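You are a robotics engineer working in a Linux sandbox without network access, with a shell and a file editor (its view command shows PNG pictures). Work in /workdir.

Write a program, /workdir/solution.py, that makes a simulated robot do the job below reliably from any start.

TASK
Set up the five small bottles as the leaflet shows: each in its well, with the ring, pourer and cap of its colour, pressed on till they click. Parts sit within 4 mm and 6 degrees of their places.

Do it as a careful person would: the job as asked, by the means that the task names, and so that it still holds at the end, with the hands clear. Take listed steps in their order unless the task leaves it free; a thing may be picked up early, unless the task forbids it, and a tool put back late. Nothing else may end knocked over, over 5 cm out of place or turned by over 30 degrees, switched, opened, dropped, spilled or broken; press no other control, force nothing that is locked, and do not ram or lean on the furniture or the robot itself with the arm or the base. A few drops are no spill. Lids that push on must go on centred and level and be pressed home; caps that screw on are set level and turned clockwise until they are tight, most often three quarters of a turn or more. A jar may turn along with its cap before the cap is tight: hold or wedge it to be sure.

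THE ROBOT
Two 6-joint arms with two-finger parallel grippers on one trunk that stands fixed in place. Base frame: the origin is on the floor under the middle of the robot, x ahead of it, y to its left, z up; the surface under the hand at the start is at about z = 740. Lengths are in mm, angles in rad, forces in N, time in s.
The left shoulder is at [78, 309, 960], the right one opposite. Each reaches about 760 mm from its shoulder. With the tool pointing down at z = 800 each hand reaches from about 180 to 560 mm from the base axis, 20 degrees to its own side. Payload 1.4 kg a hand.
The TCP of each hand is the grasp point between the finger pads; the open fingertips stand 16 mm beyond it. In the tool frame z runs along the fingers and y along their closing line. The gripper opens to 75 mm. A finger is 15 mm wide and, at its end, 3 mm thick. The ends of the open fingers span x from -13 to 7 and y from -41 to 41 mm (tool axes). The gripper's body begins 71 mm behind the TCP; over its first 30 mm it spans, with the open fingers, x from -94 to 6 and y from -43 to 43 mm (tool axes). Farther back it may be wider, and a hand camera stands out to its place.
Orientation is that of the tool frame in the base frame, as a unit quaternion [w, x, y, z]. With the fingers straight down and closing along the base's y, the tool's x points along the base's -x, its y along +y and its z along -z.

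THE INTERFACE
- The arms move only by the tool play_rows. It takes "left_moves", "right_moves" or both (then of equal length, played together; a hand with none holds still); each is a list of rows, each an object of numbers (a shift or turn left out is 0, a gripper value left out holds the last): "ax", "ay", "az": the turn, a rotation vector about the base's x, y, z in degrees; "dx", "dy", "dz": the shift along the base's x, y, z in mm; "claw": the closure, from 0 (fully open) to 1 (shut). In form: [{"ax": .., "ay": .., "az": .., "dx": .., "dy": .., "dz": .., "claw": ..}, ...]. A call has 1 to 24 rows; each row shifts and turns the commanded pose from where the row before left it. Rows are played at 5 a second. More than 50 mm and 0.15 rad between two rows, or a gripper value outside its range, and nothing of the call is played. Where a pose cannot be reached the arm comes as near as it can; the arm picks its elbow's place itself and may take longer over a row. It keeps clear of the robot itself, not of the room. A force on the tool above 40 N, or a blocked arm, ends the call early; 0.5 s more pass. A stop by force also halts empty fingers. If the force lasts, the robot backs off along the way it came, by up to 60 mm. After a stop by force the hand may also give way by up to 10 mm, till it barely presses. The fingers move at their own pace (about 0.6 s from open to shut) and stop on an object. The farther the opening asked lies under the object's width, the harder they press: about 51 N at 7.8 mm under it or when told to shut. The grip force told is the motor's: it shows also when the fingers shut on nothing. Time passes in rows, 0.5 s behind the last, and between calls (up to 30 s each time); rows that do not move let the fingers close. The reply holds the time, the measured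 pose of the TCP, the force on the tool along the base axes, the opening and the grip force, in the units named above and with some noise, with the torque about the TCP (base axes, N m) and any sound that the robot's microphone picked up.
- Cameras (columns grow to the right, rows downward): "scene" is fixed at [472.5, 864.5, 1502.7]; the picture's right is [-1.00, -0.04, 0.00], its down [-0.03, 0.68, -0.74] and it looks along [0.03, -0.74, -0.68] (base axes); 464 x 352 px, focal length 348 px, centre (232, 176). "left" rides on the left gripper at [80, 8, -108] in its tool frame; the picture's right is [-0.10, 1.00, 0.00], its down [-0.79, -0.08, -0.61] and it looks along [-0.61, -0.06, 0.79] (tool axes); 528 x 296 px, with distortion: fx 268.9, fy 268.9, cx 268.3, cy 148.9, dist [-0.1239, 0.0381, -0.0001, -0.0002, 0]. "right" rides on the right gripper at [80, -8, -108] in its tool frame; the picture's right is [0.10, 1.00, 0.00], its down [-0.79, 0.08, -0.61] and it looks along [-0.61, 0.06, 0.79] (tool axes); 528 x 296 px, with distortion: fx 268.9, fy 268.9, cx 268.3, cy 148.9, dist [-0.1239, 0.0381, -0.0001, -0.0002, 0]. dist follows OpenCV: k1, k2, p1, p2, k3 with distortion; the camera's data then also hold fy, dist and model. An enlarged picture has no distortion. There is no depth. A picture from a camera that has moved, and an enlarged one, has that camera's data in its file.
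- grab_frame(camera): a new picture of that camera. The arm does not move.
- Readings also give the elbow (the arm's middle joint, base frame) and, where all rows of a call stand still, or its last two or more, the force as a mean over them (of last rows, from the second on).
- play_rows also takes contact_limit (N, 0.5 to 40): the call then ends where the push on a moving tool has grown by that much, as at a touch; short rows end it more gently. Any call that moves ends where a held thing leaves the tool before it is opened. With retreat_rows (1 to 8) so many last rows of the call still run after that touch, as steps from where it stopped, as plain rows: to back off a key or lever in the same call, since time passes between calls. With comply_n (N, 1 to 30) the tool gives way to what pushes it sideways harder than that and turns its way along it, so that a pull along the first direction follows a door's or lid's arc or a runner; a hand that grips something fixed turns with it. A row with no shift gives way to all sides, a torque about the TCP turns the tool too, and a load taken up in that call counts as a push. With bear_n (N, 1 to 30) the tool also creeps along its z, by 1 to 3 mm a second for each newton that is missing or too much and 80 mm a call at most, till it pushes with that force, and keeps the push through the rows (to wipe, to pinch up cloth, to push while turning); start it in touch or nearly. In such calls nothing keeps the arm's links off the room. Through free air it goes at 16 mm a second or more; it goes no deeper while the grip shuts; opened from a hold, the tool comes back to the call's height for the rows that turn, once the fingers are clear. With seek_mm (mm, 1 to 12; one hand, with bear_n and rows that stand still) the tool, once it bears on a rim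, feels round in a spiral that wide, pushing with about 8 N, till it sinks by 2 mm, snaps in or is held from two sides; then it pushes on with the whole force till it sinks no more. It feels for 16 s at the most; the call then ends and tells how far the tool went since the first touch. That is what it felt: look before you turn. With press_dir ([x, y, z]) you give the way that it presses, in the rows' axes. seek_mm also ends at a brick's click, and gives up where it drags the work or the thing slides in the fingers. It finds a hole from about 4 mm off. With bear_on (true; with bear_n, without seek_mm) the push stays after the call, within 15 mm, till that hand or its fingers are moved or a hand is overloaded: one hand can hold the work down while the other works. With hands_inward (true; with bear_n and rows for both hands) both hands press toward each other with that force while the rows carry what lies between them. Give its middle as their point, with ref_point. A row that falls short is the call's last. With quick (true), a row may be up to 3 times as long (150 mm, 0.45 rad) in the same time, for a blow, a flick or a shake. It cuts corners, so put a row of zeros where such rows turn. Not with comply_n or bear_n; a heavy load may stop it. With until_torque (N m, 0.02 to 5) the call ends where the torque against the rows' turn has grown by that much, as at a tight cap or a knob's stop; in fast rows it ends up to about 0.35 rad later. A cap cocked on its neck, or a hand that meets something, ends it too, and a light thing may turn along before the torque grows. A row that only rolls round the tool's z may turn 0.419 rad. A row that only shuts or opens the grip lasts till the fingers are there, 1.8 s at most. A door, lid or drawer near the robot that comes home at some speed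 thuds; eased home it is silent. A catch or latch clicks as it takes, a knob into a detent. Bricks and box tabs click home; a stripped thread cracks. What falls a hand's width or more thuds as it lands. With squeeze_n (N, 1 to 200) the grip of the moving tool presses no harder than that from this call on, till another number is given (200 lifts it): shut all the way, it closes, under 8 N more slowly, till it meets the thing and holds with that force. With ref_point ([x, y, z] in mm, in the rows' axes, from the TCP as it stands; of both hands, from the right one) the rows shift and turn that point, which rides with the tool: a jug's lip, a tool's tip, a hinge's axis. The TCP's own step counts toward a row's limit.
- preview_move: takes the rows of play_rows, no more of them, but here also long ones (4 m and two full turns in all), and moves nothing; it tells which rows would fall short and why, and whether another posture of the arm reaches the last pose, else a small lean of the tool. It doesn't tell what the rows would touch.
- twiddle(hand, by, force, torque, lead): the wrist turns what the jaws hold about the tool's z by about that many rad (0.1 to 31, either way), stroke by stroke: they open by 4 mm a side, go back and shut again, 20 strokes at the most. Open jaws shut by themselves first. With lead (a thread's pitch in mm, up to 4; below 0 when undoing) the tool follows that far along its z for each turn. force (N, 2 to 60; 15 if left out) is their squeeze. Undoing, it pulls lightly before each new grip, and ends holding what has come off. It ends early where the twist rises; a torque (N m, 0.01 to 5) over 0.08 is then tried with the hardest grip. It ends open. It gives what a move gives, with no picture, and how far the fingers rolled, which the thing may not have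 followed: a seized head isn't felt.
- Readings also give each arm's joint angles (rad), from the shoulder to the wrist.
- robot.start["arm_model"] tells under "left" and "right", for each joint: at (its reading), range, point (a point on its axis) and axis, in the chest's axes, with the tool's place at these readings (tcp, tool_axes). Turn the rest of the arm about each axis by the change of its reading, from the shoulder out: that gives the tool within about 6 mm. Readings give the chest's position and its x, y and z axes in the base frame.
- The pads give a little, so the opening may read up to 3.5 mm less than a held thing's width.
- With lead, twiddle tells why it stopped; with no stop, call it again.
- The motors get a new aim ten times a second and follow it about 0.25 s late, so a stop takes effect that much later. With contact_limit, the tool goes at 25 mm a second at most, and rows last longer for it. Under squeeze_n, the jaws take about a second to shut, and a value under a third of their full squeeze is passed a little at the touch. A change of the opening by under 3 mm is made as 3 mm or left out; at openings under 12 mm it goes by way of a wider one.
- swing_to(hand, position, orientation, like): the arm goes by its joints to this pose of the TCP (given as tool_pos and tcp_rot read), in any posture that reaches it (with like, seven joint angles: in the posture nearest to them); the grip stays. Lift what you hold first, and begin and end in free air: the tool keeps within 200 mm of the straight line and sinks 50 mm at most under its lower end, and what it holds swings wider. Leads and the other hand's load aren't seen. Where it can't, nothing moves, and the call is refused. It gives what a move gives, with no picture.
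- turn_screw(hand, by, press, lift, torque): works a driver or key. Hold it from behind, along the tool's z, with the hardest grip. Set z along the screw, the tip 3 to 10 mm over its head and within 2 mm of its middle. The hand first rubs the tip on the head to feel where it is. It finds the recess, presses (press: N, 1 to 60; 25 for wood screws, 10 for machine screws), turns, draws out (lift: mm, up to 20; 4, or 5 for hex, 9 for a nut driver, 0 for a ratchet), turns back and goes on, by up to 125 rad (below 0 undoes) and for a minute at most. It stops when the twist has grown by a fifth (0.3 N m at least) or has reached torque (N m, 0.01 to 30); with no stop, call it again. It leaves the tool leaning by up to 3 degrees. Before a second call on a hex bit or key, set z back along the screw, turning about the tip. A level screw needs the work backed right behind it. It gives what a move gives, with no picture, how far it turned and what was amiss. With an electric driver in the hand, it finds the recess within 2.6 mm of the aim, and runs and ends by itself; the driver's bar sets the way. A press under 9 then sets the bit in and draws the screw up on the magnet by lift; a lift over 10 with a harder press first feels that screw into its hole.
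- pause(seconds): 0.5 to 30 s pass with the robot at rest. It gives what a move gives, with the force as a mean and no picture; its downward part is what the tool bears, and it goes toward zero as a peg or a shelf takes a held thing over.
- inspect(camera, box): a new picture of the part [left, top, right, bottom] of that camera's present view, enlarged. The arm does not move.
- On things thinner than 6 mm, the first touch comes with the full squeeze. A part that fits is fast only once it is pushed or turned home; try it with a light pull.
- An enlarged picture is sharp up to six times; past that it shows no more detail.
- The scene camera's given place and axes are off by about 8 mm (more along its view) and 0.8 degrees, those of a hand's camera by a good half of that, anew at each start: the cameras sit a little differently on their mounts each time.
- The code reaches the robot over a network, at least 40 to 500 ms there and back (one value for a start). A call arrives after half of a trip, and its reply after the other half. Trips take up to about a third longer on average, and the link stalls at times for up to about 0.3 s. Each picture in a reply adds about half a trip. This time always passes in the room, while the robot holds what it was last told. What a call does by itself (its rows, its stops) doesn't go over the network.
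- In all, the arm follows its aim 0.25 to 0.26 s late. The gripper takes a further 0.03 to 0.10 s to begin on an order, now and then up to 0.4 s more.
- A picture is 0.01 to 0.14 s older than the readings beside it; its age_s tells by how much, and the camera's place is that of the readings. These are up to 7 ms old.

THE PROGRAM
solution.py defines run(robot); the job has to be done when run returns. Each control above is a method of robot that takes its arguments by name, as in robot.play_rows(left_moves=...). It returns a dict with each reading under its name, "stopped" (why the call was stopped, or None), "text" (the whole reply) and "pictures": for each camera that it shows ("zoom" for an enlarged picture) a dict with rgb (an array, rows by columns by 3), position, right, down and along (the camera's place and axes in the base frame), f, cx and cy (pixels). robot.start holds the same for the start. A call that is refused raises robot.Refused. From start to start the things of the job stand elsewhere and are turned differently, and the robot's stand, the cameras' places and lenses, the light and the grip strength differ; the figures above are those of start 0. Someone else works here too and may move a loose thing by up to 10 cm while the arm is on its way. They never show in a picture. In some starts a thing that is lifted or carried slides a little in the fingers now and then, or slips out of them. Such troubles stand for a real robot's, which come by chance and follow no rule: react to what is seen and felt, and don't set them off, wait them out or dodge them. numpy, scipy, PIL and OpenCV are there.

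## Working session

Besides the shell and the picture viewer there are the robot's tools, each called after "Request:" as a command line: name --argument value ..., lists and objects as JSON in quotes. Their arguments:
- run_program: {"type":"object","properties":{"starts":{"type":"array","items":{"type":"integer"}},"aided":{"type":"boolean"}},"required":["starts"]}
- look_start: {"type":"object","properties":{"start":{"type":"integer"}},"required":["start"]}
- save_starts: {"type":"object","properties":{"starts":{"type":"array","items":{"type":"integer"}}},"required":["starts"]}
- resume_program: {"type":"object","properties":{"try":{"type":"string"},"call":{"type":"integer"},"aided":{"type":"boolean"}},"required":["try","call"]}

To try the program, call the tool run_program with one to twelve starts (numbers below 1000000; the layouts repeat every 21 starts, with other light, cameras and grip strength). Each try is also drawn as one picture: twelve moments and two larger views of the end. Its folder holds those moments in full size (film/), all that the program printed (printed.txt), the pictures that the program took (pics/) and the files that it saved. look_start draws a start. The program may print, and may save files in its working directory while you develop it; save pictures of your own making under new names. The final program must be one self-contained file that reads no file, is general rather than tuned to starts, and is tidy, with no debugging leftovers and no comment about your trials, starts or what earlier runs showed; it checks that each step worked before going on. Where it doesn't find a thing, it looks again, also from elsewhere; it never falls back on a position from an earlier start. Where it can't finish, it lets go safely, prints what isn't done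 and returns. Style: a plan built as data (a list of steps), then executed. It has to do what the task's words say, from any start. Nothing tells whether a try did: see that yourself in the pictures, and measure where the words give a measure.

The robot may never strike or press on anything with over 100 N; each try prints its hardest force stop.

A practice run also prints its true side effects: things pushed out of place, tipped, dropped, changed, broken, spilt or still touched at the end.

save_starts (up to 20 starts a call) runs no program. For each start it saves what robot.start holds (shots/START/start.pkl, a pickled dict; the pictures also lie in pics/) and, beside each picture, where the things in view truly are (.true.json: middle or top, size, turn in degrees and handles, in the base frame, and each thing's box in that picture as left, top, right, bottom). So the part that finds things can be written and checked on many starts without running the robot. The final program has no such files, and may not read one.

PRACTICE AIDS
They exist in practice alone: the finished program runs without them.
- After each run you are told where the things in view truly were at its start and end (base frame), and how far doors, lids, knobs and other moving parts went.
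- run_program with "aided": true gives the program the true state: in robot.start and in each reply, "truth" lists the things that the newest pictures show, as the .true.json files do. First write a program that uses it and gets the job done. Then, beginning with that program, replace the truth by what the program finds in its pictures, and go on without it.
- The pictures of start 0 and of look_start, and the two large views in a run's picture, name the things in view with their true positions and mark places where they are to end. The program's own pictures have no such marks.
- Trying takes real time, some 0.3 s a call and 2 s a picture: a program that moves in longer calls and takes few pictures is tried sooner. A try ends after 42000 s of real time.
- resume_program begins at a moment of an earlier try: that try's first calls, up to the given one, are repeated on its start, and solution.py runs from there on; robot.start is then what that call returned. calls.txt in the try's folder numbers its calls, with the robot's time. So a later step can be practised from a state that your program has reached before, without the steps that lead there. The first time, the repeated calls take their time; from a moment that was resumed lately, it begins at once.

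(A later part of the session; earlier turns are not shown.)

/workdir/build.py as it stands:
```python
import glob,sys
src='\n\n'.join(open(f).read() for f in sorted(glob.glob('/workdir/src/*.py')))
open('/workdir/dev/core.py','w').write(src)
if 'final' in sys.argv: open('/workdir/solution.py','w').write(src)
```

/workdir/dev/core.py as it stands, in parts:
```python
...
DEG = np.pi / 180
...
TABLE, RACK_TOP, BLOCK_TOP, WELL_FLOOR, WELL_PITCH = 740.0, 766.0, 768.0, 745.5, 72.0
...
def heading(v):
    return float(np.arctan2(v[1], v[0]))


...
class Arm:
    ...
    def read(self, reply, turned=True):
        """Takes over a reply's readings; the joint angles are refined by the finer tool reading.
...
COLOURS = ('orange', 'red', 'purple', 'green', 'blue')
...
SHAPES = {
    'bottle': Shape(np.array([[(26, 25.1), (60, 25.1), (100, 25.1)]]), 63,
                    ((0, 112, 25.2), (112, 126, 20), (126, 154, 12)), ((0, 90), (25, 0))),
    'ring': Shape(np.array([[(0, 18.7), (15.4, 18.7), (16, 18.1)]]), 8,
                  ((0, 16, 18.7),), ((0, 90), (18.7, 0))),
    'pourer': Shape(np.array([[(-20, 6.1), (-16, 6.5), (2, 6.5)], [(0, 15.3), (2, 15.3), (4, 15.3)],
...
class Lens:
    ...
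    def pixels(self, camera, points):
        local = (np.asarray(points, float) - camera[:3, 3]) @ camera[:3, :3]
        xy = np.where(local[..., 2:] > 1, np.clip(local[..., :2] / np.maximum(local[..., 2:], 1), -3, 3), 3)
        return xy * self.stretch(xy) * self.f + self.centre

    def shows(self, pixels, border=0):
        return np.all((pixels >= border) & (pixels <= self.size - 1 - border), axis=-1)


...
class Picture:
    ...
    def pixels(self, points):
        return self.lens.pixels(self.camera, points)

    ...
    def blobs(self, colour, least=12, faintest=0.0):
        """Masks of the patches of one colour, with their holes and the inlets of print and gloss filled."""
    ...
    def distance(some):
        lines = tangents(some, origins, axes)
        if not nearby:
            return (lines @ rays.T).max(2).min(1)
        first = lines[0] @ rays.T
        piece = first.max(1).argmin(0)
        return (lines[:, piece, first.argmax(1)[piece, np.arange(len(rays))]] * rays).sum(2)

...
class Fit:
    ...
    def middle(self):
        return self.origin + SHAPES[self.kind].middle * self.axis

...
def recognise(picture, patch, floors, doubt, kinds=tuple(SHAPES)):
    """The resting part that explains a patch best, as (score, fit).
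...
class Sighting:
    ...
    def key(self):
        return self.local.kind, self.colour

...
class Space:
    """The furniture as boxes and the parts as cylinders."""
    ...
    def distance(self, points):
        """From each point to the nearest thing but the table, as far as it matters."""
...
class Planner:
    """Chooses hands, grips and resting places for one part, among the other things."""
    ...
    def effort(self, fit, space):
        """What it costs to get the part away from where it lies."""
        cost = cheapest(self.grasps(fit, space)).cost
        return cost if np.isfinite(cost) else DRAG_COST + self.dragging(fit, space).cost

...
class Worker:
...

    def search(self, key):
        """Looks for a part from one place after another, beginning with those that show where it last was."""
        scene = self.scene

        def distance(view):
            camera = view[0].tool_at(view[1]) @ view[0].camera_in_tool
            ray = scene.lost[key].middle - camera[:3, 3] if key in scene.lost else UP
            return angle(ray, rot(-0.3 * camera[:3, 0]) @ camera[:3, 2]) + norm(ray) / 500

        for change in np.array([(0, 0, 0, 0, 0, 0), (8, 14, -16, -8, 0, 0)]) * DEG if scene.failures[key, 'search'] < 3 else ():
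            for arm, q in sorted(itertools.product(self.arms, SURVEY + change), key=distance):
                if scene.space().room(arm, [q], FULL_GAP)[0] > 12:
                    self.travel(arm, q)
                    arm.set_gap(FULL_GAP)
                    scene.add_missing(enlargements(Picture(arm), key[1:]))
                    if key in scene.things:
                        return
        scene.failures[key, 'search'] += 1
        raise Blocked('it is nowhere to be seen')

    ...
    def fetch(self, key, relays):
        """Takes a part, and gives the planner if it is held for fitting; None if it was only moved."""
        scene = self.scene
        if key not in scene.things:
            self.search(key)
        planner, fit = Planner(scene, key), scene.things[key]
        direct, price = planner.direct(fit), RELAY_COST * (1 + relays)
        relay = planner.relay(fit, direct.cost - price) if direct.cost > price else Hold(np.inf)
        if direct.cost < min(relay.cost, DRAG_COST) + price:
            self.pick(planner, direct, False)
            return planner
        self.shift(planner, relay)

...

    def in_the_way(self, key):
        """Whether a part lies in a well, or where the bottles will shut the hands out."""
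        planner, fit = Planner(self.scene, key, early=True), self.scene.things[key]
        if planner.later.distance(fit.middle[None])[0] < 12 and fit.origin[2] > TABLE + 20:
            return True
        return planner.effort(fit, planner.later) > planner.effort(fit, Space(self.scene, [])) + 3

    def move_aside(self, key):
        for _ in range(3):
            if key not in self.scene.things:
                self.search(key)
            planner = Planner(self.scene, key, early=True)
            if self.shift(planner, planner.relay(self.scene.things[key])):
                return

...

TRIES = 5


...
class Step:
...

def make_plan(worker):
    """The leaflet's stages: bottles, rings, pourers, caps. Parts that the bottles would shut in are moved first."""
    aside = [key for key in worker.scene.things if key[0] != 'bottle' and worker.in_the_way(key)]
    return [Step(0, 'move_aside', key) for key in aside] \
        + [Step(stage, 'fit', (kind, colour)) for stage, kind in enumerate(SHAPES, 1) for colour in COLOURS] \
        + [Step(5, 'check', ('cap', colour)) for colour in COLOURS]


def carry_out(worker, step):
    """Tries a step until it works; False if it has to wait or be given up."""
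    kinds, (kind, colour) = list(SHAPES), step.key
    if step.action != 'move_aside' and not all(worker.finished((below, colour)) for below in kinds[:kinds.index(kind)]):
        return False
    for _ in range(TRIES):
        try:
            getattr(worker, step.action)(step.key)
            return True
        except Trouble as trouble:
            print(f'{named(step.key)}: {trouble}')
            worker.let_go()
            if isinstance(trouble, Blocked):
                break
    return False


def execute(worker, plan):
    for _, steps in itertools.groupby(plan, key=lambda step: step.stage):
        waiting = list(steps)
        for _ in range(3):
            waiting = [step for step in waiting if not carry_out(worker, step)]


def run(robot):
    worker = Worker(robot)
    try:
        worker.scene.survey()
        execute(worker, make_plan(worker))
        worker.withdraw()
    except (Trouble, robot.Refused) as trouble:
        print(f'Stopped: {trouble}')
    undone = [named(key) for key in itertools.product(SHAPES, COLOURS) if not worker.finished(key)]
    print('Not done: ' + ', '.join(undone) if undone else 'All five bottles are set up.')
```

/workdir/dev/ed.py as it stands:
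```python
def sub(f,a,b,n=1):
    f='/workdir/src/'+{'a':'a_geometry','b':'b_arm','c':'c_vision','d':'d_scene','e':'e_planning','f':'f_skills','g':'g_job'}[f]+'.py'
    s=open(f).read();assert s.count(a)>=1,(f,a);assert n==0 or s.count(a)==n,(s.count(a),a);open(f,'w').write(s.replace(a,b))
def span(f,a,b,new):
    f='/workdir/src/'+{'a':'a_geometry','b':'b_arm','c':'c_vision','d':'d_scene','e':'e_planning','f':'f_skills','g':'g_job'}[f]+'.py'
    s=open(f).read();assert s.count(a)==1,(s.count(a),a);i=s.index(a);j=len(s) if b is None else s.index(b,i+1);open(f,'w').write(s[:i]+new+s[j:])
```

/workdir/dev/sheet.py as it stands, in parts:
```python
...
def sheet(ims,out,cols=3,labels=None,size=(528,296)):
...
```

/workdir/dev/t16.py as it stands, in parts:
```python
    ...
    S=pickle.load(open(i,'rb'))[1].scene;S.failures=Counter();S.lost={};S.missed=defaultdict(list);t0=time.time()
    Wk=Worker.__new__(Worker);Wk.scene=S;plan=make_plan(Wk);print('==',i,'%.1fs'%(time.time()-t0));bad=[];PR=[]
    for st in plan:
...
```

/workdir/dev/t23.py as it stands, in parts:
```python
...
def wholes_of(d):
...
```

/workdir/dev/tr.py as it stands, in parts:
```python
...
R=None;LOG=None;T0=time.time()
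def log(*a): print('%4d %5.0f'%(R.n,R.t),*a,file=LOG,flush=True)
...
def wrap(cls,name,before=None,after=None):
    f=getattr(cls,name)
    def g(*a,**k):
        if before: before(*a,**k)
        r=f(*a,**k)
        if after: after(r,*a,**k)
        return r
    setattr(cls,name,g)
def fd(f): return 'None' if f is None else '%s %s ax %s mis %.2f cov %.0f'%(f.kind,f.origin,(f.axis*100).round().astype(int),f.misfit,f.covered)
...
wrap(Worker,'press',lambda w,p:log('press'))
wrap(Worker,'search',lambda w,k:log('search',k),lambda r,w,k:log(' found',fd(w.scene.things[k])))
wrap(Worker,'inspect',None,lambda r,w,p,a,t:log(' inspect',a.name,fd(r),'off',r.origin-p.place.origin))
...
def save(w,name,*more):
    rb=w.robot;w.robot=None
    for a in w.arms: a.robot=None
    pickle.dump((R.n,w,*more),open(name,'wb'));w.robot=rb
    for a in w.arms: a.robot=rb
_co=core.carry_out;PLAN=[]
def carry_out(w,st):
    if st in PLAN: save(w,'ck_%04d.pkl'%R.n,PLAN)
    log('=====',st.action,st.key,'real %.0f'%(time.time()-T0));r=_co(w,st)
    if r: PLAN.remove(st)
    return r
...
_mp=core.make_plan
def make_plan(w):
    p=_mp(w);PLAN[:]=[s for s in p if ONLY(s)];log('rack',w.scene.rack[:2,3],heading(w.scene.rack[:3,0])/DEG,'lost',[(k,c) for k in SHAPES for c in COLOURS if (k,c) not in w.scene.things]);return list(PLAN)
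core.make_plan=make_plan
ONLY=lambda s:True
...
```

```bash
cd /workdir/dev && cat > e1.py <<'EOF'
from ed import *
span('g','def make_plan(worker):','def carry_out','''def make_plan():
    """The leaflet's stages: bottles, rings, pourers, caps. Parts that the bottles would shut in are moved first."""
    return [Step(0, 'find', key) for key in PARTS] \\
        + [Step(1, 'make_way', key) for key in PARTS if key[0] != 'bottle'] \\
        + [Step(2 + list(SHAPES).index(key[0]), 'fit', key) for key in PARTS] \\
        + [Step(6, 'check', key) for key in PARTS if key[0] == 'cap']


''')
sub('g',"if step.action != 'move_aside' and not all(","if step.action in ('fit', 'check') and not all(")
sub('g',"execute(worker, make_plan(worker))","execute(worker, make_plan())")
sub('g',"for key in itertools.product(SHAPES, COLOURS) if not","for key in PARTS if not")
sub('g',"TRIES = 5\n","PARTS = list(itertools.product(SHAPES, COLOURS))\nTRIES = 5\n")
sub('f','''    def search(self, key):
        """Looks for a part from one place after another, beginning with those that show where it last was."""
        scene = self.scene

''','''    def find(self, key):
        """Looks for a missing part from one place after another, beginning with those that show where it last was."""
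        scene = self.scene
        if key in scene.things:
            return

''')
sub('f',"scene.failures[key, 'search'] < 3","scene.failures[key, 'search'] < 5")
sub('f','''        if key not in scene.things:
            self.search(key)
''','''        self.find(key)
''')
sub('f','''            if key not in self.scene.things:
                self.search(key)
''','''            self.find(key)
''')
span('f',"    def in_the_way(self, key):","    def move_aside",'''    def make_way(self, key):
        """Moves a part that lies in a well, or where the bottles will shut the hands out."""
        self.find(key)
        planner, fit = Planner(self.scene, key, early=True), self.scene.things[key]
        in_well = planner.later.distance(fit.middle[None])[0] < 12 and fit.origin[2] > TABLE + 20
        if in_well or planner.effort(fit, planner.later) > planner.effort(fit, Space(self.scene, [])) + 3:
            self.move_aside(key)

''')
s=open('tr.py').read()
s=s.replace("wrap(Worker,'search',lambda w,k:log('search',k),lambda r,w,k:log(' found',fd(w.scene.things[k])))","""_find=Worker.find
def find(w,k):
    if k not in w.scene.things: log('search',k);_find(w,k);log(' found',fd(w.scene.things[k]))
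Worker.find=find""")
s=s.replace("""def make_plan(w):
    p=_mp(w);PLAN[:]=[s for s in p if ONLY(s)];log('rack',w.scene.rack[:2,3],heading(w.scene.rack[:3,0])/DEG,'lost',[(k,c) for k in SHAPES for c in COLOURS if (k,c) not in w.scene.things]);return list(PLAN)""","""def make_plan():
    PLAN[:]=[s for s in _mp() if ONLY(s)];return list(PLAN)
wrap(Scene,'survey',None,lambda r,s:log('rack',s.rack[:2,3],heading(s.rack[:3,0])/DEG,'lost',[k for k in PARTS if k not in s.things]))""")
s=s.replace("""    if st in PLAN: save(w,'ck_%04d.pkl'%R.n,PLAN)
    log('=====',st.action,st.key,'real %.0f'%(time.time()-T0));r=_co(w,st)""","""    if st in PLAN and not os.path.exists('ck_%04d.pkl'%R.n): save(w,'ck_%04d.pkl'%R.n,PLAN)
    if st.stage>1: log('=====',st.action,st.key,'real %.0f'%(time.time()-T0))
    r=_co(w,st)""")
open('tr.py','w').write(s)
s=open('t16.py').read()
s=s.replace("Wk=Worker.__new__(Worker);Wk.scene=S;plan=make_plan(Wk);","Wk=Worker.__new__(Worker);Wk.scene=S;A=[];Wk.move_aside=A.append;[Wk.make_way(k) for k in PARTS[5:] if k in S.things];plan=[Step(1,'aside',k) for k in A]+[s for s in make_plan() if s.action=='fit'];")
open('t16.py','w').write(s)
EOF
python3 e1.py; cd ..; python3 build.py; cd dev; python3 - <<'EOF'
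import glob,re
best={}
for d in sorted(glob.glob('/workdir/runs/0[3-5]*_start*')):
    c=sorted(glob.glob(d+'/ck_*'))
    if c and int(c[0][-8:-4])<200 and int(d.split('/')[-1][:3])>=48: best[int(d.split('start')[1])%21]=c[0]
print(sorted(best));open('/tmp/cks.txt','w').write('\n'.join(best[k] for k in sorted(best)))
EOF
head -8 /tmp/cks.txt | xargs python3 t16.py > /tmp/a.txt 2>&1 & tail -n +9 /tmp/cks.txt | xargs python3 t16.py > /tmp/b.txt 2>&1; wait; cat /tmp/a.txt /tmp/b.txt | grep -v '^press' | sed 's/.workdir.runs.//; s/ gap[0-9]*//g' | cut -c1-150
```

```text
[0, 2, 3, 4, 5, 6, 7, 8, 9, 10, 11, 13, 14, 15, 16, 17, 18, 19]
== 052_start63/ck_0159.pkl 18.0s
fit ring    orange  r [679, 884] rack [-217.   94.] az   53 | direct none | relay L   48 c4.3 view 42 0.8+0.0s
fit ring    red     r [745, 1014] rack [-356.  119.] az   27 | direct none | relay none DRAG 4.7 tilt 63 [-14.46   0.66   7.26] 0.2+0.3s
fit pourer  orange  r [494, 276] rack [ 294. -238.] az  132 | direct R   98 c4.8 | relay R  128 c2.7 view 16 2.9+0.0s
fit cap     orange  r [670, 916] rack [-285.   73.] az   65 | direct none | relay L    0e c3.9 view 34 1.0+0.0s
== 048_start23/ck_0155.pkl 33.0s
asid cap     purple  r [617, 894] rack [-168.   72.] az -135 | direct none | relay L  -55 c3.4 view 13 2.4+0.0s
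fit pourer  green   r [469, 485] rack [207. -73.] az -174 | direct none | relay R  -80 c5.5 view 14 2.2+0.0s
== 048_start24/ck_0152.pkl 18.3s
fit pourer  orange  r [329, 397] rack [ 170. -207.] az -173 | direct none | relay R  128 c5.6 view 79 4.3+0.0s
== 059_start46/ck_0148.pkl 15.8s
asid ring    green   r [588, 876] rack [-162.   86.] az  172 | direct none | relay L   40 c1.0 view 15 1.0+0.0s
== 053_start47/ck_0158.pkl 33.3s
asid cap     orange  r [594, 847] rack [-125.   73.] az -113 | direct none | relay L    0e c1.4 view 14 1.3+0.0s
fit pourer  red     r [636, 335] rack [458. -40.] az  144 | direct R   90 c4.0 | relay - view 19 0.1+0.0s
fit cap     green   r [689, 1046] rack [-364.   65.] az  148 | direct none | relay L    0e c6.3 view 28 1.5+0.0s
== 059_start48/ck_0163.pkl 16.7s
asid cap     green   r [635, 781] rack [-177.   89.] az   96 | direct none | relay L    0e c2.0 view 21 1.1+0.0s
== 059_start49/ck_0158.pkl 19.5s
== 059_start50/ck_0146.pkl 15.9s
== 053_start51/ck_0157.pkl 24.4s
asid cap     red     r [558, 814] rack [-147.   77.] az  -85 | direct none | relay L    0e c1.0 view 12 1.9+0.0s
fit pourer  orange  r [567, 160] rack [ 465. -183.] az   83 | direct R   90 c6.6 | relay R  128 c4.3 view 33 2.7+0.0s
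fit cap     green   r [386, 543] rack [ 48. -82.] az   34 | direct none | relay L    0e c3.6 view 16 3.4+0.0s
fit cap     blue    r [455, 806] rack [-203.  -37.] az  -30 | direct none | relay L    0e c5.2 view 11 2.9+0.0s
== 059_start52/ck_0145.pkl 39.1s
asid pourer  purple  r [451, 743] rack [-64. -13.] az -179 | direct none | relay L   40 c2.1 view 17 0.9+0.2s
asid cap     purple  r [544, 848] rack [-133.   55.] az -121 | direct none | relay L    0e c3.2 view 13 2.3+0.0s
asid cap     green   r [586, 906] rack [-187.   91.] az  -73 | direct none | relay L    0e c1.3 view 19 1.4+0.0s
== 059_start53/ck_0153.pkl 16.7s
asid cap     orange  r [550, 878] rack [-206.   23.] az  -38 | direct none | relay L    0e c2.7 view 42 2.1+0.1s
fit pourer  purple  r [668, 593] rack [240. 135.] az  133 | direct R   90 c4.1 | relay R   90 c4.2 view 50 2.4+0.0s
== 059_start55/ck_0162.pkl 17.7s
fit bottle  orange  r [782, 374] rack [460.  -8.] az   97 | direct R   80 c3.5 | relay - view 93 0.1+0.0s
fit pourer  green   r [651, 482] rack [209.  28.] az  167 | direct none | relay R  -80 c4.4 view 36 1.4+0.0s
== 059_start56/ck_0162.pkl 18.2s
asid pourer  orange  r [481, 588] rack [-10. -11.] az  125 | direct none | relay R   40 c2.5 view 16 1.7+0.2s
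fit pourer  purple  r [365, 387] rack [ 122. -191.] az -127 | direct L   81 c3.9 | relay - view 28 0.1+0.0s
== 051_start36/ck_0146.pkl 20.2s
fit pourer  blue    r [538, 217] rack [ 343. -182.] az -109 | direct none | relay R  -80 c4.6 view 30 1.7+0.0s
== 053_start37/ck_0152.pkl 17.6s
fit pourer  purple  r [502, 361] rack [319. -99.] az   85 | direct none | relay L  -80 c4.5 view 12 3.1+0.1s
fit cap     green   r [665, 961] rack [-255.   96.] az -174 | direct none | relay L  -55 c4.3 view 21 1.2+0.0s
== 053_start38/ck_0156.pkl 18.0s
fit cap     purple  r [578, 790] rack [-206.   27.] az -175 | direct none | relay L    0e c6.1 view 41 1.9+0.0s
== 052_start39/ck_0161.pkl 42.2s
asid cap     purple  r [577, 719] rack [-146.   56.] az -132 | direct none | relay L    0e c5.4 view 13 1.6+0.1s
== 051_start40/ck_0168.pkl 20.1s
fit pourer  orange  r [625, 409] rack [276.  15.] az   55 | direct R   98 c4.3 | relay R  128 c2.2 view 39 2.1+0.0s
```

```bash
cd /workdir; cat > solution.py <<'EOF'
import sys,os;sys.path.insert(0,'/workdir/dev'); import tr
def run(robot):
    print(os.getcwd())
    n=os.getcwd().split('start')[-1]
    if n in ('53','54','57','58','59'):
        tr.DROP=0.6;tr.KINDS=('bottle',);tr.ONLY=lambda s:s.stage<=2
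    tr.run(robot)
EOF
```

```text
(no output)
```

Request:
run_program --starts '[46,52,56,53,54,57,58,59]'

```text
start 46: the program ran to its end; ended at 3645 s after 2195 calls; force stops 0; side effects: none; picture: runs/061_start46/film.png
truly, at the start (base frame, mm): small vodka bottle middle [263.0, -244.0, 817.0], turned 151.0 degrees; orange neck ring middle [411.0, 540.0, 748.0], turned -42.0 degrees; small schnapps bottle middle [568.0, 655.0, 817.0], turned -84.0 degrees; red neck ring middle [342.0, 178.0, 748.0], turned 149.0 degrees; small puree bottle middle [570.0, -66.0, 817.0], turned -16.0 degrees; purple neck ring middle [374.0, 480.0, 748.0], turned -59.0 degrees; small cordial bottle middle [625.0, 720.0, 817.0], turned 151.0 degrees; green neck ring middle [636.0, 359.0, 748.0], turned -28.0 degrees; small syrup bottle middle [612.0, 563.0, 817.0], turned -63.0 degrees; blue neck ring middle [408.0, 344.0, 748.0], turned -16.0 degrees; orange pourer middle [257.0, 110.0, 753.0], turned -67.0 degrees; orange dust cap middle [643.0, 443.0, 749.0], turned 52.0 degrees; red pourer middle [414.0, -33.0, 753.0], turned 101.0 degrees; red dust cap middle [330.0, 257.0, 749.0], turned 19.0 degrees; purple pourer middle [373.0, -1.0, 752.0], turned -118.0 degrees; purple dust cap middle [493.0, 461.0, 749.0], turned 140.0 degrees
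truly, at the end (base frame, mm): small vodka bottle middle [263.0, -244.0, 817.0], turned 151.0 degrees; orange neck ring middle [411.0, 540.0, 748.0], turned -42.0 degrees; small schnapps bottle middle [528.0, 293.0, 823.0], turned -120.0 degrees; red neck ring middle [528.0, 293.0, 880.0], turned 172.0 degrees; small puree bottle middle [510.0, 224.0, 823.0], turned 7.0 degrees; purple neck ring middle [509.0, 223.0, 880.0], turned -99.0 degrees; small cordial bottle middle [491.0, 154.0, 823.0], turned 95.0 degrees; green neck ring middle [491.0, 154.0, 880.0], turned -52.0 degrees; small syrup bottle middle [472.0, 85.0, 823.0], turned -117.0 degrees; blue neck ring middle [473.0, 86.0, 880.0], turned -51.0 degrees; orange dust cap middle [643.0, 443.0, 749.0], turned 52.0 degrees; red pourer middle [528.0, 293.0, 911.0], turned -88.0 degrees; red dust cap middle [528.0, 293.0, 932.0], turned 179.0 degrees; purple pourer middle [510.0, 224.0, 911.0], turned -103.0 degrees; purple dust cap middle [510.0, 224.0, 932.0], turned 164.0 degrees; green pourer middle [491.0, 154.0, 911.0], turned -159.0 degrees
/workdir/runs/061_start46
[347] the orange bottle: it is nowhere to be seen
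[761] the orange bottle: it is nowhere to be seen
[963] the orange bottle: it is nowhere to be seen
[1190] the orange bottle: it is nowhere to be seen
[1531] the orange bottle: it is nowhere to be seen
[1531] the orange bottle: it is nowhere to be seen
[1738] the purple pourer: the right arm met something
[2195] Not done: the orange bottle, the orange ring, the orange pourer, the orange cap
calls 2195 sim 3645 real 2728 cpu 96

start 52: the program ran to its end; ended at 1966 s after 1194 calls; force stops 0; side effects: none; picture: runs/061_start52/film.png
truly, at the start (base frame, mm): small vodka bottle middle [384.0, -113.0, 817.0], turned -104.0 degrees; orange neck ring middle [300.0, 249.0, 748.0], turned 154.0 degrees; small schnapps bottle middle [678.0, 533.0, 817.0], turned 84.0 degrees; red neck ring middle [449.0, 682.0, 748.0], turned -54.0 degrees; small puree bottle middle [438.0, -36.0, 817.0], turned -96.0 degrees; purple neck ring middle [374.0, 295.0, 748.0], turned 175.0 degrees; small cordial bottle middle [536.0, 640.0, 817.0], turned 168.0 degrees; green neck ring middle [357.0, 216.0, 748.0], turned -132.0 degrees; small syrup bottle middle [429.0, 417.0, 817.0], turned 56.0 degrees; blue neck ring middle [325.0, 380.0, 748.0], turned 35.0 degrees; orange pourer middle [230.0, 44.0, 753.0], turned -113.0 degrees; orange dust cap middle [400.0, 541.0, 749.0], turned -95.0 degrees; red pourer middle [535.0, -6.0, 752.0], turned -41.0 degrees; red dust cap middle [612.0, 435.0, 749.0], turned 118.0 degrees; purple pourer middle [511.0, 289.0, 776.0], turned 77.0 degrees; purple dust cap middle [598.0, 339.0, 749.0], turned -121.0 degrees
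truly, at the end (base frame, mm): small vodka bottle middle [548.0, 363.0, 823.0], turned -43.0 degrees; orange neck ring middle [547.0, 363.0, 880.0], turned -140.0 degrees; small schnapps bottle middle [529.0, 293.0, 823.0], turned 63.0 degrees; red neck ring middle [529.0, 293.0, 880.0], turned -98.0 degrees; small puree bottle middle [510.0, 224.0, 823.0], turned -65.0 degrees; purple neck ring middle [509.0, 224.0, 880.0], turned 165.0 degrees; small cordial bottle middle [491.0, 154.0, 823.0], turned 114.0 degrees; green neck ring middle [491.0, 154.0, 880.0], turned -120.0 degrees; small syrup bottle middle [472.0, 85.0, 823.0], turned 11.0 degrees; blue neck ring middle [473.0, 85.0, 880.0], turned -39.0 degrees; orange pourer middle [548.0, 363.0, 911.0], turned 176.0 degrees; orange dust cap middle [548.0, 363.0, 932.0], turned 165.0 degrees; red pourer middle [529.0, 293.0, 911.0], turned -92.0 degrees; red dust cap middle [529.0, 293.0, 932.0], turned -168.0 degrees; purple pourer middle [510.0, 224.0, 911.0], turned 68.0 degrees; purple dust cap middle [510.0, 224.0, 932.0], turned 150.0 degrees
/workdir/runs/061_start52
[155] the purple pourer: it is not before the fingers
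[256] the orange bottle did not go in; lining it up again
[1194] All five bottles are set up.
calls 1194 sim 1966 real 1906 cpu 115

start 56: the program ran to its end; ended at 1662 s after 1141 calls; force stops 0; side effects: none; picture: runs/061_start56/film.png
truly, at the start (base frame, mm): small vodka bottle middle [472.0, -245.0, 817.0], turned -64.0 degrees; orange neck ring middle [434.0, 390.0, 748.0], turned -24.0 degrees; small schnapps bottle middle [437.0, 557.0, 817.0], turned -16.0 degrees; red neck ring middle [465.0, 470.0, 748.0], turned 87.0 degrees; small puree bottle middle [564.0, -321.0, 817.0], turned 41.0 degrees; purple neck ring middle [382.0, 106.0, 748.0], turned 7.0 degrees; small cordial bottle middle [567.0, 410.0, 817.0], turned 26.0 degrees; green neck ring middle [648.0, 273.0, 748.0], turned -152.0 degrees; small syrup bottle middle [532.0, 318.0, 817.0], turned 76.0 degrees; blue neck ring middle [420.0, 169.0, 748.0], turned -18.0 degrees; orange pourer middle [502.0, 95.0, 776.0], turned -27.0 degrees; orange dust cap middle [392.0, 297.0, 749.0], turned -128.0 degrees; red pourer middle [391.0, -309.0, 753.0], turned -167.0 degrees; red dust cap middle [476.0, -156.0, 749.0], turned -104.0 degrees; purple pourer middle [288.0, 6.0, 752.0], turned 86.0 degrees; purple dust cap middle [362.0, 235.0, 749.0], turned -129.0 degrees
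truly, at the end (base frame, mm): small vodka bottle middle [547.0, 222.0, 823.0], turned -23.0 degrees; orange neck ring middle [547.0, 222.0, 880.0], turned -46.0 degrees; small schnapps bottle middle [528.0, 153.0, 823.0], turned -65.0 degrees; red neck ring middle [528.0, 153.0, 880.0], turned 46.0 degrees; small puree bottle middle [509.0, 81.0, 823.0], turned 83.0 degrees; purple neck ring middle [510.0, 80.0, 880.0], turned 15.0 degrees; small cordial bottle middle [491.0, 14.0, 823.0], turned -20.0 degrees; green neck ring middle [492.0, 14.0, 880.0], turned 177.0 degrees; small syrup bottle middle [472.0, -56.0, 823.0], turned 34.0 degrees; blue neck ring middle [473.0, -56.0, 880.0], turned -41.0 degrees; orange pourer middle [547.0, 222.0, 911.0], turned -58.0 degrees; orange dust cap middle [547.0, 222.0, 932.0], turned 167.0 degrees; red pourer middle [528.0, 153.0, 911.0], turned -42.0 degrees; red dust cap middle [528.0, 153.0, 932.0], turned -114.0 degrees; purple pourer middle [509.0, 81.0, 911.0], turned -30.0 degrees; purple dust cap middle [509.0, 81.0, 932.0], turned 143.0 degrees
/workdir/runs/061_start56
[592] the red pourer: the right arm was stopped: stopped in row 20 (right hand): the held thing left the tool; the commanded pose is now the measured one
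[719] the green pourer: the right arm met something
[907] the red cap: it lies differently now
[1141] All five bottles are set up.
calls 1141 sim 1662 real 1646 cpu 83

start 53: the program ran to its end; ended at 738 s after 499 calls; force stops 0; side effects: none; picture: runs/061_start53/film.png
truly, at the start (base frame, mm): small vodka bottle middle [581.0, -196.0, 817.0], turned 77.0 degrees; orange neck ring middle [405.0, 110.0, 748.0], turned 58.0 degrees; small schnapps bottle middle [484.0, 582.0, 817.0], turned 0.0 degrees; red neck ring middle [422.0, 454.0, 748.0], turned 148.0 degrees; small puree bottle middle [339.0, 136.0, 817.0], turned 135.0 degrees; purple neck ring middle [414.0, 363.0, 748.0], turned -29.0 degrees; small cordial bottle middle [505.0, 482.0, 817.0], turned -114.0 degrees; green neck ring middle [633.0, 483.0, 748.0], turned -123.0 degrees; small syrup bottle middle [551.0, 700.0, 817.0], turned -12.0 degrees; blue neck ring middle [468.0, 403.0, 748.0], turned -80.0 degrees; orange pourer middle [384.0, -191.0, 753.0], turned 34.0 degrees; orange dust cap middle [622.0, 381.0, 749.0], turned -37.0 degrees; red pourer middle [437.0, -51.0, 752.0], turned 67.0 degrees; red dust cap middle [367.0, 261.0, 749.0], turned 132.0 degrees; purple pourer middle [609.0, -71.0, 753.0], turned 132.0 degrees; purple dust cap middle [481.0, 276.0, 749.0], turned -174.0 degrees
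truly, at the end (base frame, mm): small vodka bottle middle [582.0, 327.0, 823.0], turned 130.0 degrees; orange neck ring middle [405.0, 110.0, 748.0], turned 58.0 degrees; small schnapps bottle middle [564.0, 259.0, 823.0], turned 69.0 degrees; red neck ring middle [422.0, 454.0, 748.0], turned 148.0 degrees; small puree bottle middle [545.0, 188.0, 823.0], turned 30.0 degrees; purple neck ring middle [413.0, 363.0, 748.0], turned -29.0 degrees; small cordial bottle middle [527.0, 119.0, 823.0], turned -155.0 degrees; green neck ring middle [633.0, 483.0, 748.0], turned -123.0 degrees; small syrup bottle middle [508.0, 51.0, 823.0], turned -80.0 degrees; blue neck ring middle [468.0, 403.0, 748.0], turned -80.0 degrees; orange dust cap middle [622.0, 381.0, 749.0], turned -37.0 degrees; red pourer middle [437.0, -51.0, 752.0], turned 67.0 degrees; red dust cap middle [367.0, 261.0, 749.0], turned 132.0 degrees; purple pourer middle [602.0, -76.0, 753.0], turned -170.0 degrees; purple dust cap middle [438.0, 375.0, 748.0], turned -153.0 degrees; green dust cap middle [383.0, 310.0, 749.0], turned -3.0 degrees
/workdir/runs/061_start53
[200] the red bottle: the left arm was stopped: test drop
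[222] the red bottle: the left arm was stopped: stopped in row 6 (left hand): the held thing left the tool; the commanded pose is now the measured one
[310] the red bottle: it comes to lie no better
[392] the purple bottle: the left arm was stopped: test drop
[499] Not done: the orange ring, the red ring, the purple ring, the green ring, the blue ring, the orange pourer, the red pourer, the purple pourer, the green pourer, the blue pourer, the orange cap, the red cap, the purple cap, the green cap, the blue cap
calls 499 sim 738 real 698 cpu 62

start 54: the program ran to its end; ended at 596 s after 472 calls; force stops 0; side effects: none; picture: runs/061_start54/film.png
truly, at the start (base frame, mm): small vodka bottle middle [560.0, -301.0, 817.0], turned -156.0 degrees; orange neck ring middle [403.0, 61.0, 748.0], turned -80.0 degrees; small schnapps bottle middle [410.0, 328.0, 817.0], turned 69.0 degrees; red neck ring middle [547.0, 416.0, 748.0], turned -110.0 degrees; small puree bottle middle [481.0, -242.0, 817.0], turned 13.0 degrees; purple neck ring middle [291.0, -21.0, 748.0], turned -137.0 degrees; small cordial bottle middle [660.0, 218.0, 817.0], turned 153.0 degrees; green neck ring middle [362.0, 260.0, 748.0], turned 143.0 degrees; small syrup bottle middle [557.0, 246.0, 817.0], turned 117.0 degrees; orange pourer middle [264.0, -125.0, 753.0], turned -85.0 degrees; orange dust cap middle [429.0, 149.0, 749.0], turned -168.0 degrees; red pourer middle [487.0, -454.0, 753.0], turned 20.0 degrees; red dust cap middle [308.0, 78.0, 749.0], turned -149.0 degrees; purple pourer middle [205.0, -240.0, 753.0], turned -25.0 degrees; purple dust cap middle [376.0, 173.0, 749.0], turned -69.0 degrees; green pourer middle [456.0, -340.0, 753.0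], turned 9.0 degrees
truly, at the end (base frame, mm): small vodka bottle middle [579.0, 125.0, 820.0], turned -121.0 degrees; small schnapps bottle middle [539.0, 56.0, 826.0], turned 76.0 degrees; red neck ring middle [547.0, 416.0, 748.0], turned -110.0 degrees; small puree bottle middle [510.0, 11.0, 823.0], turned -131.0 degrees; small cordial bottle middle [491.0, -57.0, 823.0], turned 122.0 degrees; green neck ring middle [352.0, 326.0, 748.0], turned 163.0 degrees; small syrup bottle middle [473.0, -126.0, 823.0], turned 178.0 degrees; blue neck ring middle [484.0, 310.0, 748.0], turned 177.0 degrees; red pourer middle [493.0, -472.0, 753.0], turned -73.0 degrees; green pourer middle [437.0, -430.0, 753.0], turned -176.0 degrees; green dust cap middle [629.0, 323.0, 749.0], turned 137.0 degrees; blue pourer middle [386.0, -413.0, 753.0], turned 82.0 degrees; pourer block middle [303.0, -228.0, 753.0], turned -105.0 degrees; green plug middle [244.0, -816.0, 747.0], turned -105.0 degrees
/workdir/runs/061_start54
[207] the red bottle: the left arm was stopped: test drop
[283] the purple bottle: the right arm was stopped: test drop
[339] the green bottle: it is not before the fingers
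[392] the blue bottle: the left arm was stopped: test drop
[414] the blue bottle: it is not before the fingers
[472] Not done: the orange ring, the red ring, the purple ring, the green ring, the blue ring, the orange pourer, the red pourer, the purple pourer, the green pourer, the blue pourer, the orange cap, the red cap, the purple cap, the green cap, the blue cap
calls 472 sim 596 real 607 cpu 59

start 57: the program ran to its end; ended at 649 s after 502 calls; force stops 0; side effects: none; picture: runs/061_start57/film.png
truly, at the start (base frame, mm): small vodka bottle middle [447.0, -363.0, 817.0], turned 107.0 degrees; orange neck ring middle [391.0, 73.0, 748.0], turned 118.0 degrees; small schnapps bottle middle [455.0, 417.0, 817.0], turned -117.0 degrees; red neck ring middle [323.0, 279.0, 748.0], turned 28.0 degrees; small puree bottle middle [505.0, -293.0, 817.0], turned 123.0 degrees; purple neck ring middle [316.0, 101.0, 748.0], turned 29.0 degrees; small cordial bottle middle [441.0, 295.0, 817.0], turned 149.0 degrees; green neck ring middle [413.0, 222.0, 748.0], turned -42.0 degrees; small syrup bottle middle [562.0, 408.0, 817.0], turned 150.0 degrees; blue neck ring middle [372.0, 380.0, 748.0], turned 156.0 degrees; orange pourer middle [379.0, -109.0, 752.0], turned -131.0 degrees; orange dust cap middle [675.0, 274.0, 749.0], turned -53.0 degrees; red pourer middle [212.0, -318.0, 753.0], turned -174.0 degrees; red dust cap middle [327.0, 209.0, 749.0], turned 5.0 degrees; purple pourer middle [482.0, -201.0, 753.0], turned 32.0 degrees; purple dust cap middle [390.0, -11.0, 749.0], turned 53.0 degrees
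truly, at the end (base frame, mm): small vodka bottle middle [547.0, 223.0, 823.0], turned 4.0 degrees; orange neck ring middle [299.0, -18.0, 748.0], turned 119.0 degrees; small schnapps bottle middle [529.0, 153.0, 823.0], turned -151.0 degrees; red neck ring middle [323.0, 279.0, 748.0], turned 28.0 degrees; small puree bottle middle [510.0, 81.0, 823.0], turned 55.0 degrees; purple neck ring middle [242.0, 82.0, 748.0], turned 8.0 degrees; small cordial bottle middle [491.0, 14.0, 823.0], turned 117.0 degrees; green neck ring middle [413.0, 222.0, 748.0], turned -42.0 degrees; small syrup bottle middle [472.0, -56.0, 823.0], turned 97.0 degrees; blue neck ring middle [372.0, 380.0, 748.0], turned 156.0 degrees; orange pourer middle [379.0, -109.0, 753.0], turned -131.0 degrees; orange dust cap middle [675.0, 274.0, 749.0], turned -53.0 degrees; red pourer middle [212.0, -327.0, 753.0], turned -116.0 degrees; red dust cap middle [327.0, 209.0, 749.0], turned 5.0 degrees; purple pourer middle [430.0, -165.0, 759.0], turned 38.0 degrees; purple dust cap middle [389.0, -63.0, 748.0], turned 4.0 degrees
/workdir/runs/061_start57
[168] the orange bottle: the right arm was stopped: test drop
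[246] the orange bottle: the right arm has no free way
[331] the red bottle: the left arm was stopped: test drop
[382] the purple bottle: the right arm was stopped: test drop
[418] the purple bottle did not go in; lining it up again
[502] Not done: the orange ring, the red ring, the purple ring, the green ring, the blue ring, the orange pourer, the red pourer, the purple pourer, the green pourer, the blue pourer, the orange cap, the red cap, the purple cap, the green cap, the blue cap
calls 502 sim 649 real 660 cpu 65

start 58: the program ran to its end; ended at 1311 s after 716 calls; force stops 0; side effects: none; picture: runs/061_start58/film.png
truly, at the start (base frame, mm): small vodka bottle middle [414.0, -173.0, 817.0], turned 171.0 degrees; orange neck ring middle [366.0, 210.0, 748.0], turned 119.0 degrees; small schnapps bottle middle [487.0, 484.0, 817.0], turned 127.0 degrees; red neck ring middle [400.0, 442.0, 748.0], turned 2.0 degrees; small puree bottle middle [532.0, -93.0, 817.0], turned -76.0 degrees; purple neck ring middle [405.0, 107.0, 748.0], turned -117.0 degrees; small cordial bottle middle [609.0, 568.0, 817.0], turned -63.0 degrees; green neck ring middle [395.0, 275.0, 748.0], turned -40.0 degrees; small syrup bottle middle [631.0, 461.0, 817.0], turned 119.0 degrees; blue neck ring middle [479.0, 320.0, 748.0], turned -164.0 degrees; orange pourer middle [441.0, -46.0, 753.0], turned 115.0 degrees; orange dust cap middle [341.0, 130.0, 749.0], turned 178.0 degrees; red pourer middle [275.0, 110.0, 752.0], turned 93.0 degrees; red dust cap middle [447.0, 246.0, 749.0], turned 83.0 degrees; purple pourer middle [369.0, -83.0, 753.0], turned 100.0 degrees; purple dust cap middle [348.0, 319.0, 749.0], turned 40.0 degrees
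truly, at the end (base frame, mm): small vodka bottle middle [582.0, 328.0, 823.0], turned -133.0 degrees; orange neck ring middle [366.0, 210.0, 748.0], turned 119.0 degrees; small schnapps bottle middle [564.0, 259.0, 823.0], turned 99.0 degrees; red neck ring middle [400.0, 442.0, 748.0], turned 2.0 degrees; small puree bottle middle [545.0, 189.0, 823.0], turned -51.0 degrees; purple neck ring middle [405.0, 107.0, 748.0], turned -117.0 degrees; small cordial bottle middle [526.0, 120.0, 823.0], turned 52.0 degrees; green neck ring middle [395.0, 275.0, 748.0], turned -40.0 degrees; small syrup bottle middle [508.0, 51.0, 823.0], turned -164.0 degrees; blue neck ring middle [479.0, 320.0, 748.0], turned -164.0 degrees; orange pourer middle [441.0, -46.0, 753.0], turned 115.0 degrees; orange dust cap middle [341.0, 130.0, 749.0], turned 178.0 degrees; red dust cap middle [447.0, 246.0, 749.0], turned 83.0 degrees; purple pourer middle [369.0, -83.0, 753.0], turned 100.0 degrees; purple dust cap middle [348.0, 319.0, 749.0], turned 40.0 degrees; green dust cap middle [772.0, 451.0, 748.0], turned 26.0 degrees
/workdir/runs/061_start58
[274] the green bottle: the left arm was stopped: test drop
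[361] the green bottle: it comes to lie no better
[398] the green bottle: the left arm met something
[482] the green bottle: it comes to lie no better
[488] the green bottle: it is not where it was
[506] the blue bottle: the left arm was stopped: test drop
[543] the blue bottle: it lies differently now
[553] the blue bottle: the left arm did not arrive
[716] Not done: the orange ring, the red ring, the purple ring, the green ring, the blue ring, the orange pourer, the red pourer, the purple pourer, the green pourer, the blue pourer, the orange cap, the red cap, the purple cap, the green cap, the blue cap
calls 716 sim 1311 real 1104 cpu 105

start 59: the program ran to its end; ended at 2211 s after 1605 calls; force stops 0; side effects: pr cordial broken; picture: runs/061_start59/film.png
truly, at the start (base frame, mm): small vodka bottle middle [541.0, -329.0, 817.0], turned -122.0 degrees; orange neck ring middle [453.0, 222.0, 748.0], turned -167.0 degrees; small schnapps bottle middle [690.0, 456.0, 817.0], turned 51.0 degrees; red neck ring middle [563.0, 302.0, 748.0], turned -59.0 degrees; small puree bottle middle [494.0, -228.0, 817.0], turned -83.0 degrees; purple neck ring middle [348.0, 169.0, 748.0], turned 91.0 degrees; small cordial bottle middle [423.0, 328.0, 817.0], turned -74.0 degrees; green neck ring middle [536.0, 403.0, 748.0], turned -120.0 degrees; small syrup bottle middle [677.0, 306.0, 817.0], turned -13.0 degrees; blue neck ring middle [395.0, 117.0, 748.0], turned 7.0 degrees; orange pourer middle [569.0, -400.0, 753.0], turned 145.0 degrees; orange dust cap middle [490.0, 283.0, 749.0], turned -34.0 degrees; red pourer middle [413.0, -176.0, 753.0], turned -143.0 degrees; red dust cap middle [273.0, -51.0, 749.0], turned -156.0 degrees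; purple pourer middle [266.0, -345.0, 753.0], turned -87.0 degrees; green pourer middle [585.0, -176.0, 753.0], turned 76.0 degrees
truly, at the end (base frame, mm): small vodka bottle middle [589.0, -15.0, 785.0], turned -71.0 degrees; orange neck ring middle [453.0, 222.0, 748.0], turned -167.0 degrees; small schnapps bottle middle [564.0, 118.0, 823.0], turned 19.0 degrees; red neck ring middle [563.0, 302.0, 748.0], turned -59.0 degrees; small puree bottle middle [545.0, 47.0, 823.0], turned -57.0 degrees; purple neck ring middle [348.0, 169.0, 748.0], turned 91.0 degrees; small cordial bottle middle [-643.0, 9975.0, -60076.0], turned -159.0 degrees; green neck ring middle [536.0, 403.0, 748.0], turned -120.0 degrees; small syrup bottle middle [508.0, -91.0, 823.0], turned -55.0 degrees; blue neck ring middle [395.0, 117.0, 748.0], turned 7.0 degrees; orange pourer middle [569.0, -400.0, 753.0], turned 145.0 degrees; orange dust cap middle [490.0, 283.0, 749.0], turned -34.0 degrees; red pourer middle [413.0, -176.0, 753.0], turned -143.0 degrees; purple pourer middle [266.0, -345.0, 753.0], turned -87.0 degrees; green pourer middle [585.0, -176.0, 753.0], turned 76.0 degrees; blue dust cap middle [344.0, 82.0, 749.0], turned -79.0 degrees
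/workdir/runs/061_start59
[171] the orange bottle: the right arm was stopped: test drop
[398] the orange bottle: it is nowhere to be seen
[461] the purple bottle did not go in; lining it up again
[499] the green bottle: the left arm was stopped: test drop
[712] the green bottle: it is nowhere to be seen
[962] the orange bottle: it is nowhere to be seen
[1174] the green bottle: it is nowhere to be seen
[1391] the orange bottle: it is nowhere to be seen
[1603] the green bottle: it is nowhere to be seen
[1605] Not done: the orange bottle, the green bottle, the orange ring, the red ring, the purple ring, the green ring, the blue ring, the orange pourer, the red pourer, the purple pourer, the green pourer, the blue pourer, the orange cap, the red cap, the purple cap, the green cap, the blue cap
calls 1605 sim 2211 real 1727 cpu 90
```

```bash
cd /workdir/dev; cat > t28.py <<'EOF'
# pictures of a run that show a given point: t28.py run x y z colour
from t23 import *
r=sys.argv[1];pt=np.array(list(map(float,sys.argv[2:5])));col=sys.argv[5]
w,P=wholes_of('/workdir/runs/'+r);tiles=[]
for p in P:
    px=p.pixels(pt)
    if p.lens.shows(px,15):
        x,y=px.astype(int);im=np.pad(p.raw,((75,75),(75,75),(0,0)))[y:y+150,x:x+150]
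        m=np.pad(np.max([np.zeros(p.raw.shape[:2],np.uint8)]+p.blobs(col),axis=0),75)[y:y+150,x:x+150]
        im2=im.copy();im2[(m>0)^ndimage.binary_erosion(m)]=(0,0,255);tiles.append(np.vstack([im,im2]))
        sc=[recognise(p,k,w.scene.floors,2.5) for k in p.blobs(col) if k[max(y-25,0):y+25,max(x-25,0):x+25].any()]
        print(p.arm.name,p.arm.gains*100,np.median(p.raw[y-6:y+6,x-6:x+6].reshape(-1,3),axis=0),[('%.2f'%s,f and f.kind) for s,f in sc])
Image.fromarray(np.hstack(tiles)).resize((len(tiles)*240,480)).save('/workdir/pics/sheet.png')
EOF
python3 t28.py 061_start46 263 -244 803 orange
```

```text
right [66.8 77.3 76.2] [96.  88.5 82. ] []
right [66.8 77.3 76.2] [162. 137. 111.] []
right [66.8 77.3 76.2] [221. 136.  90.] []
```

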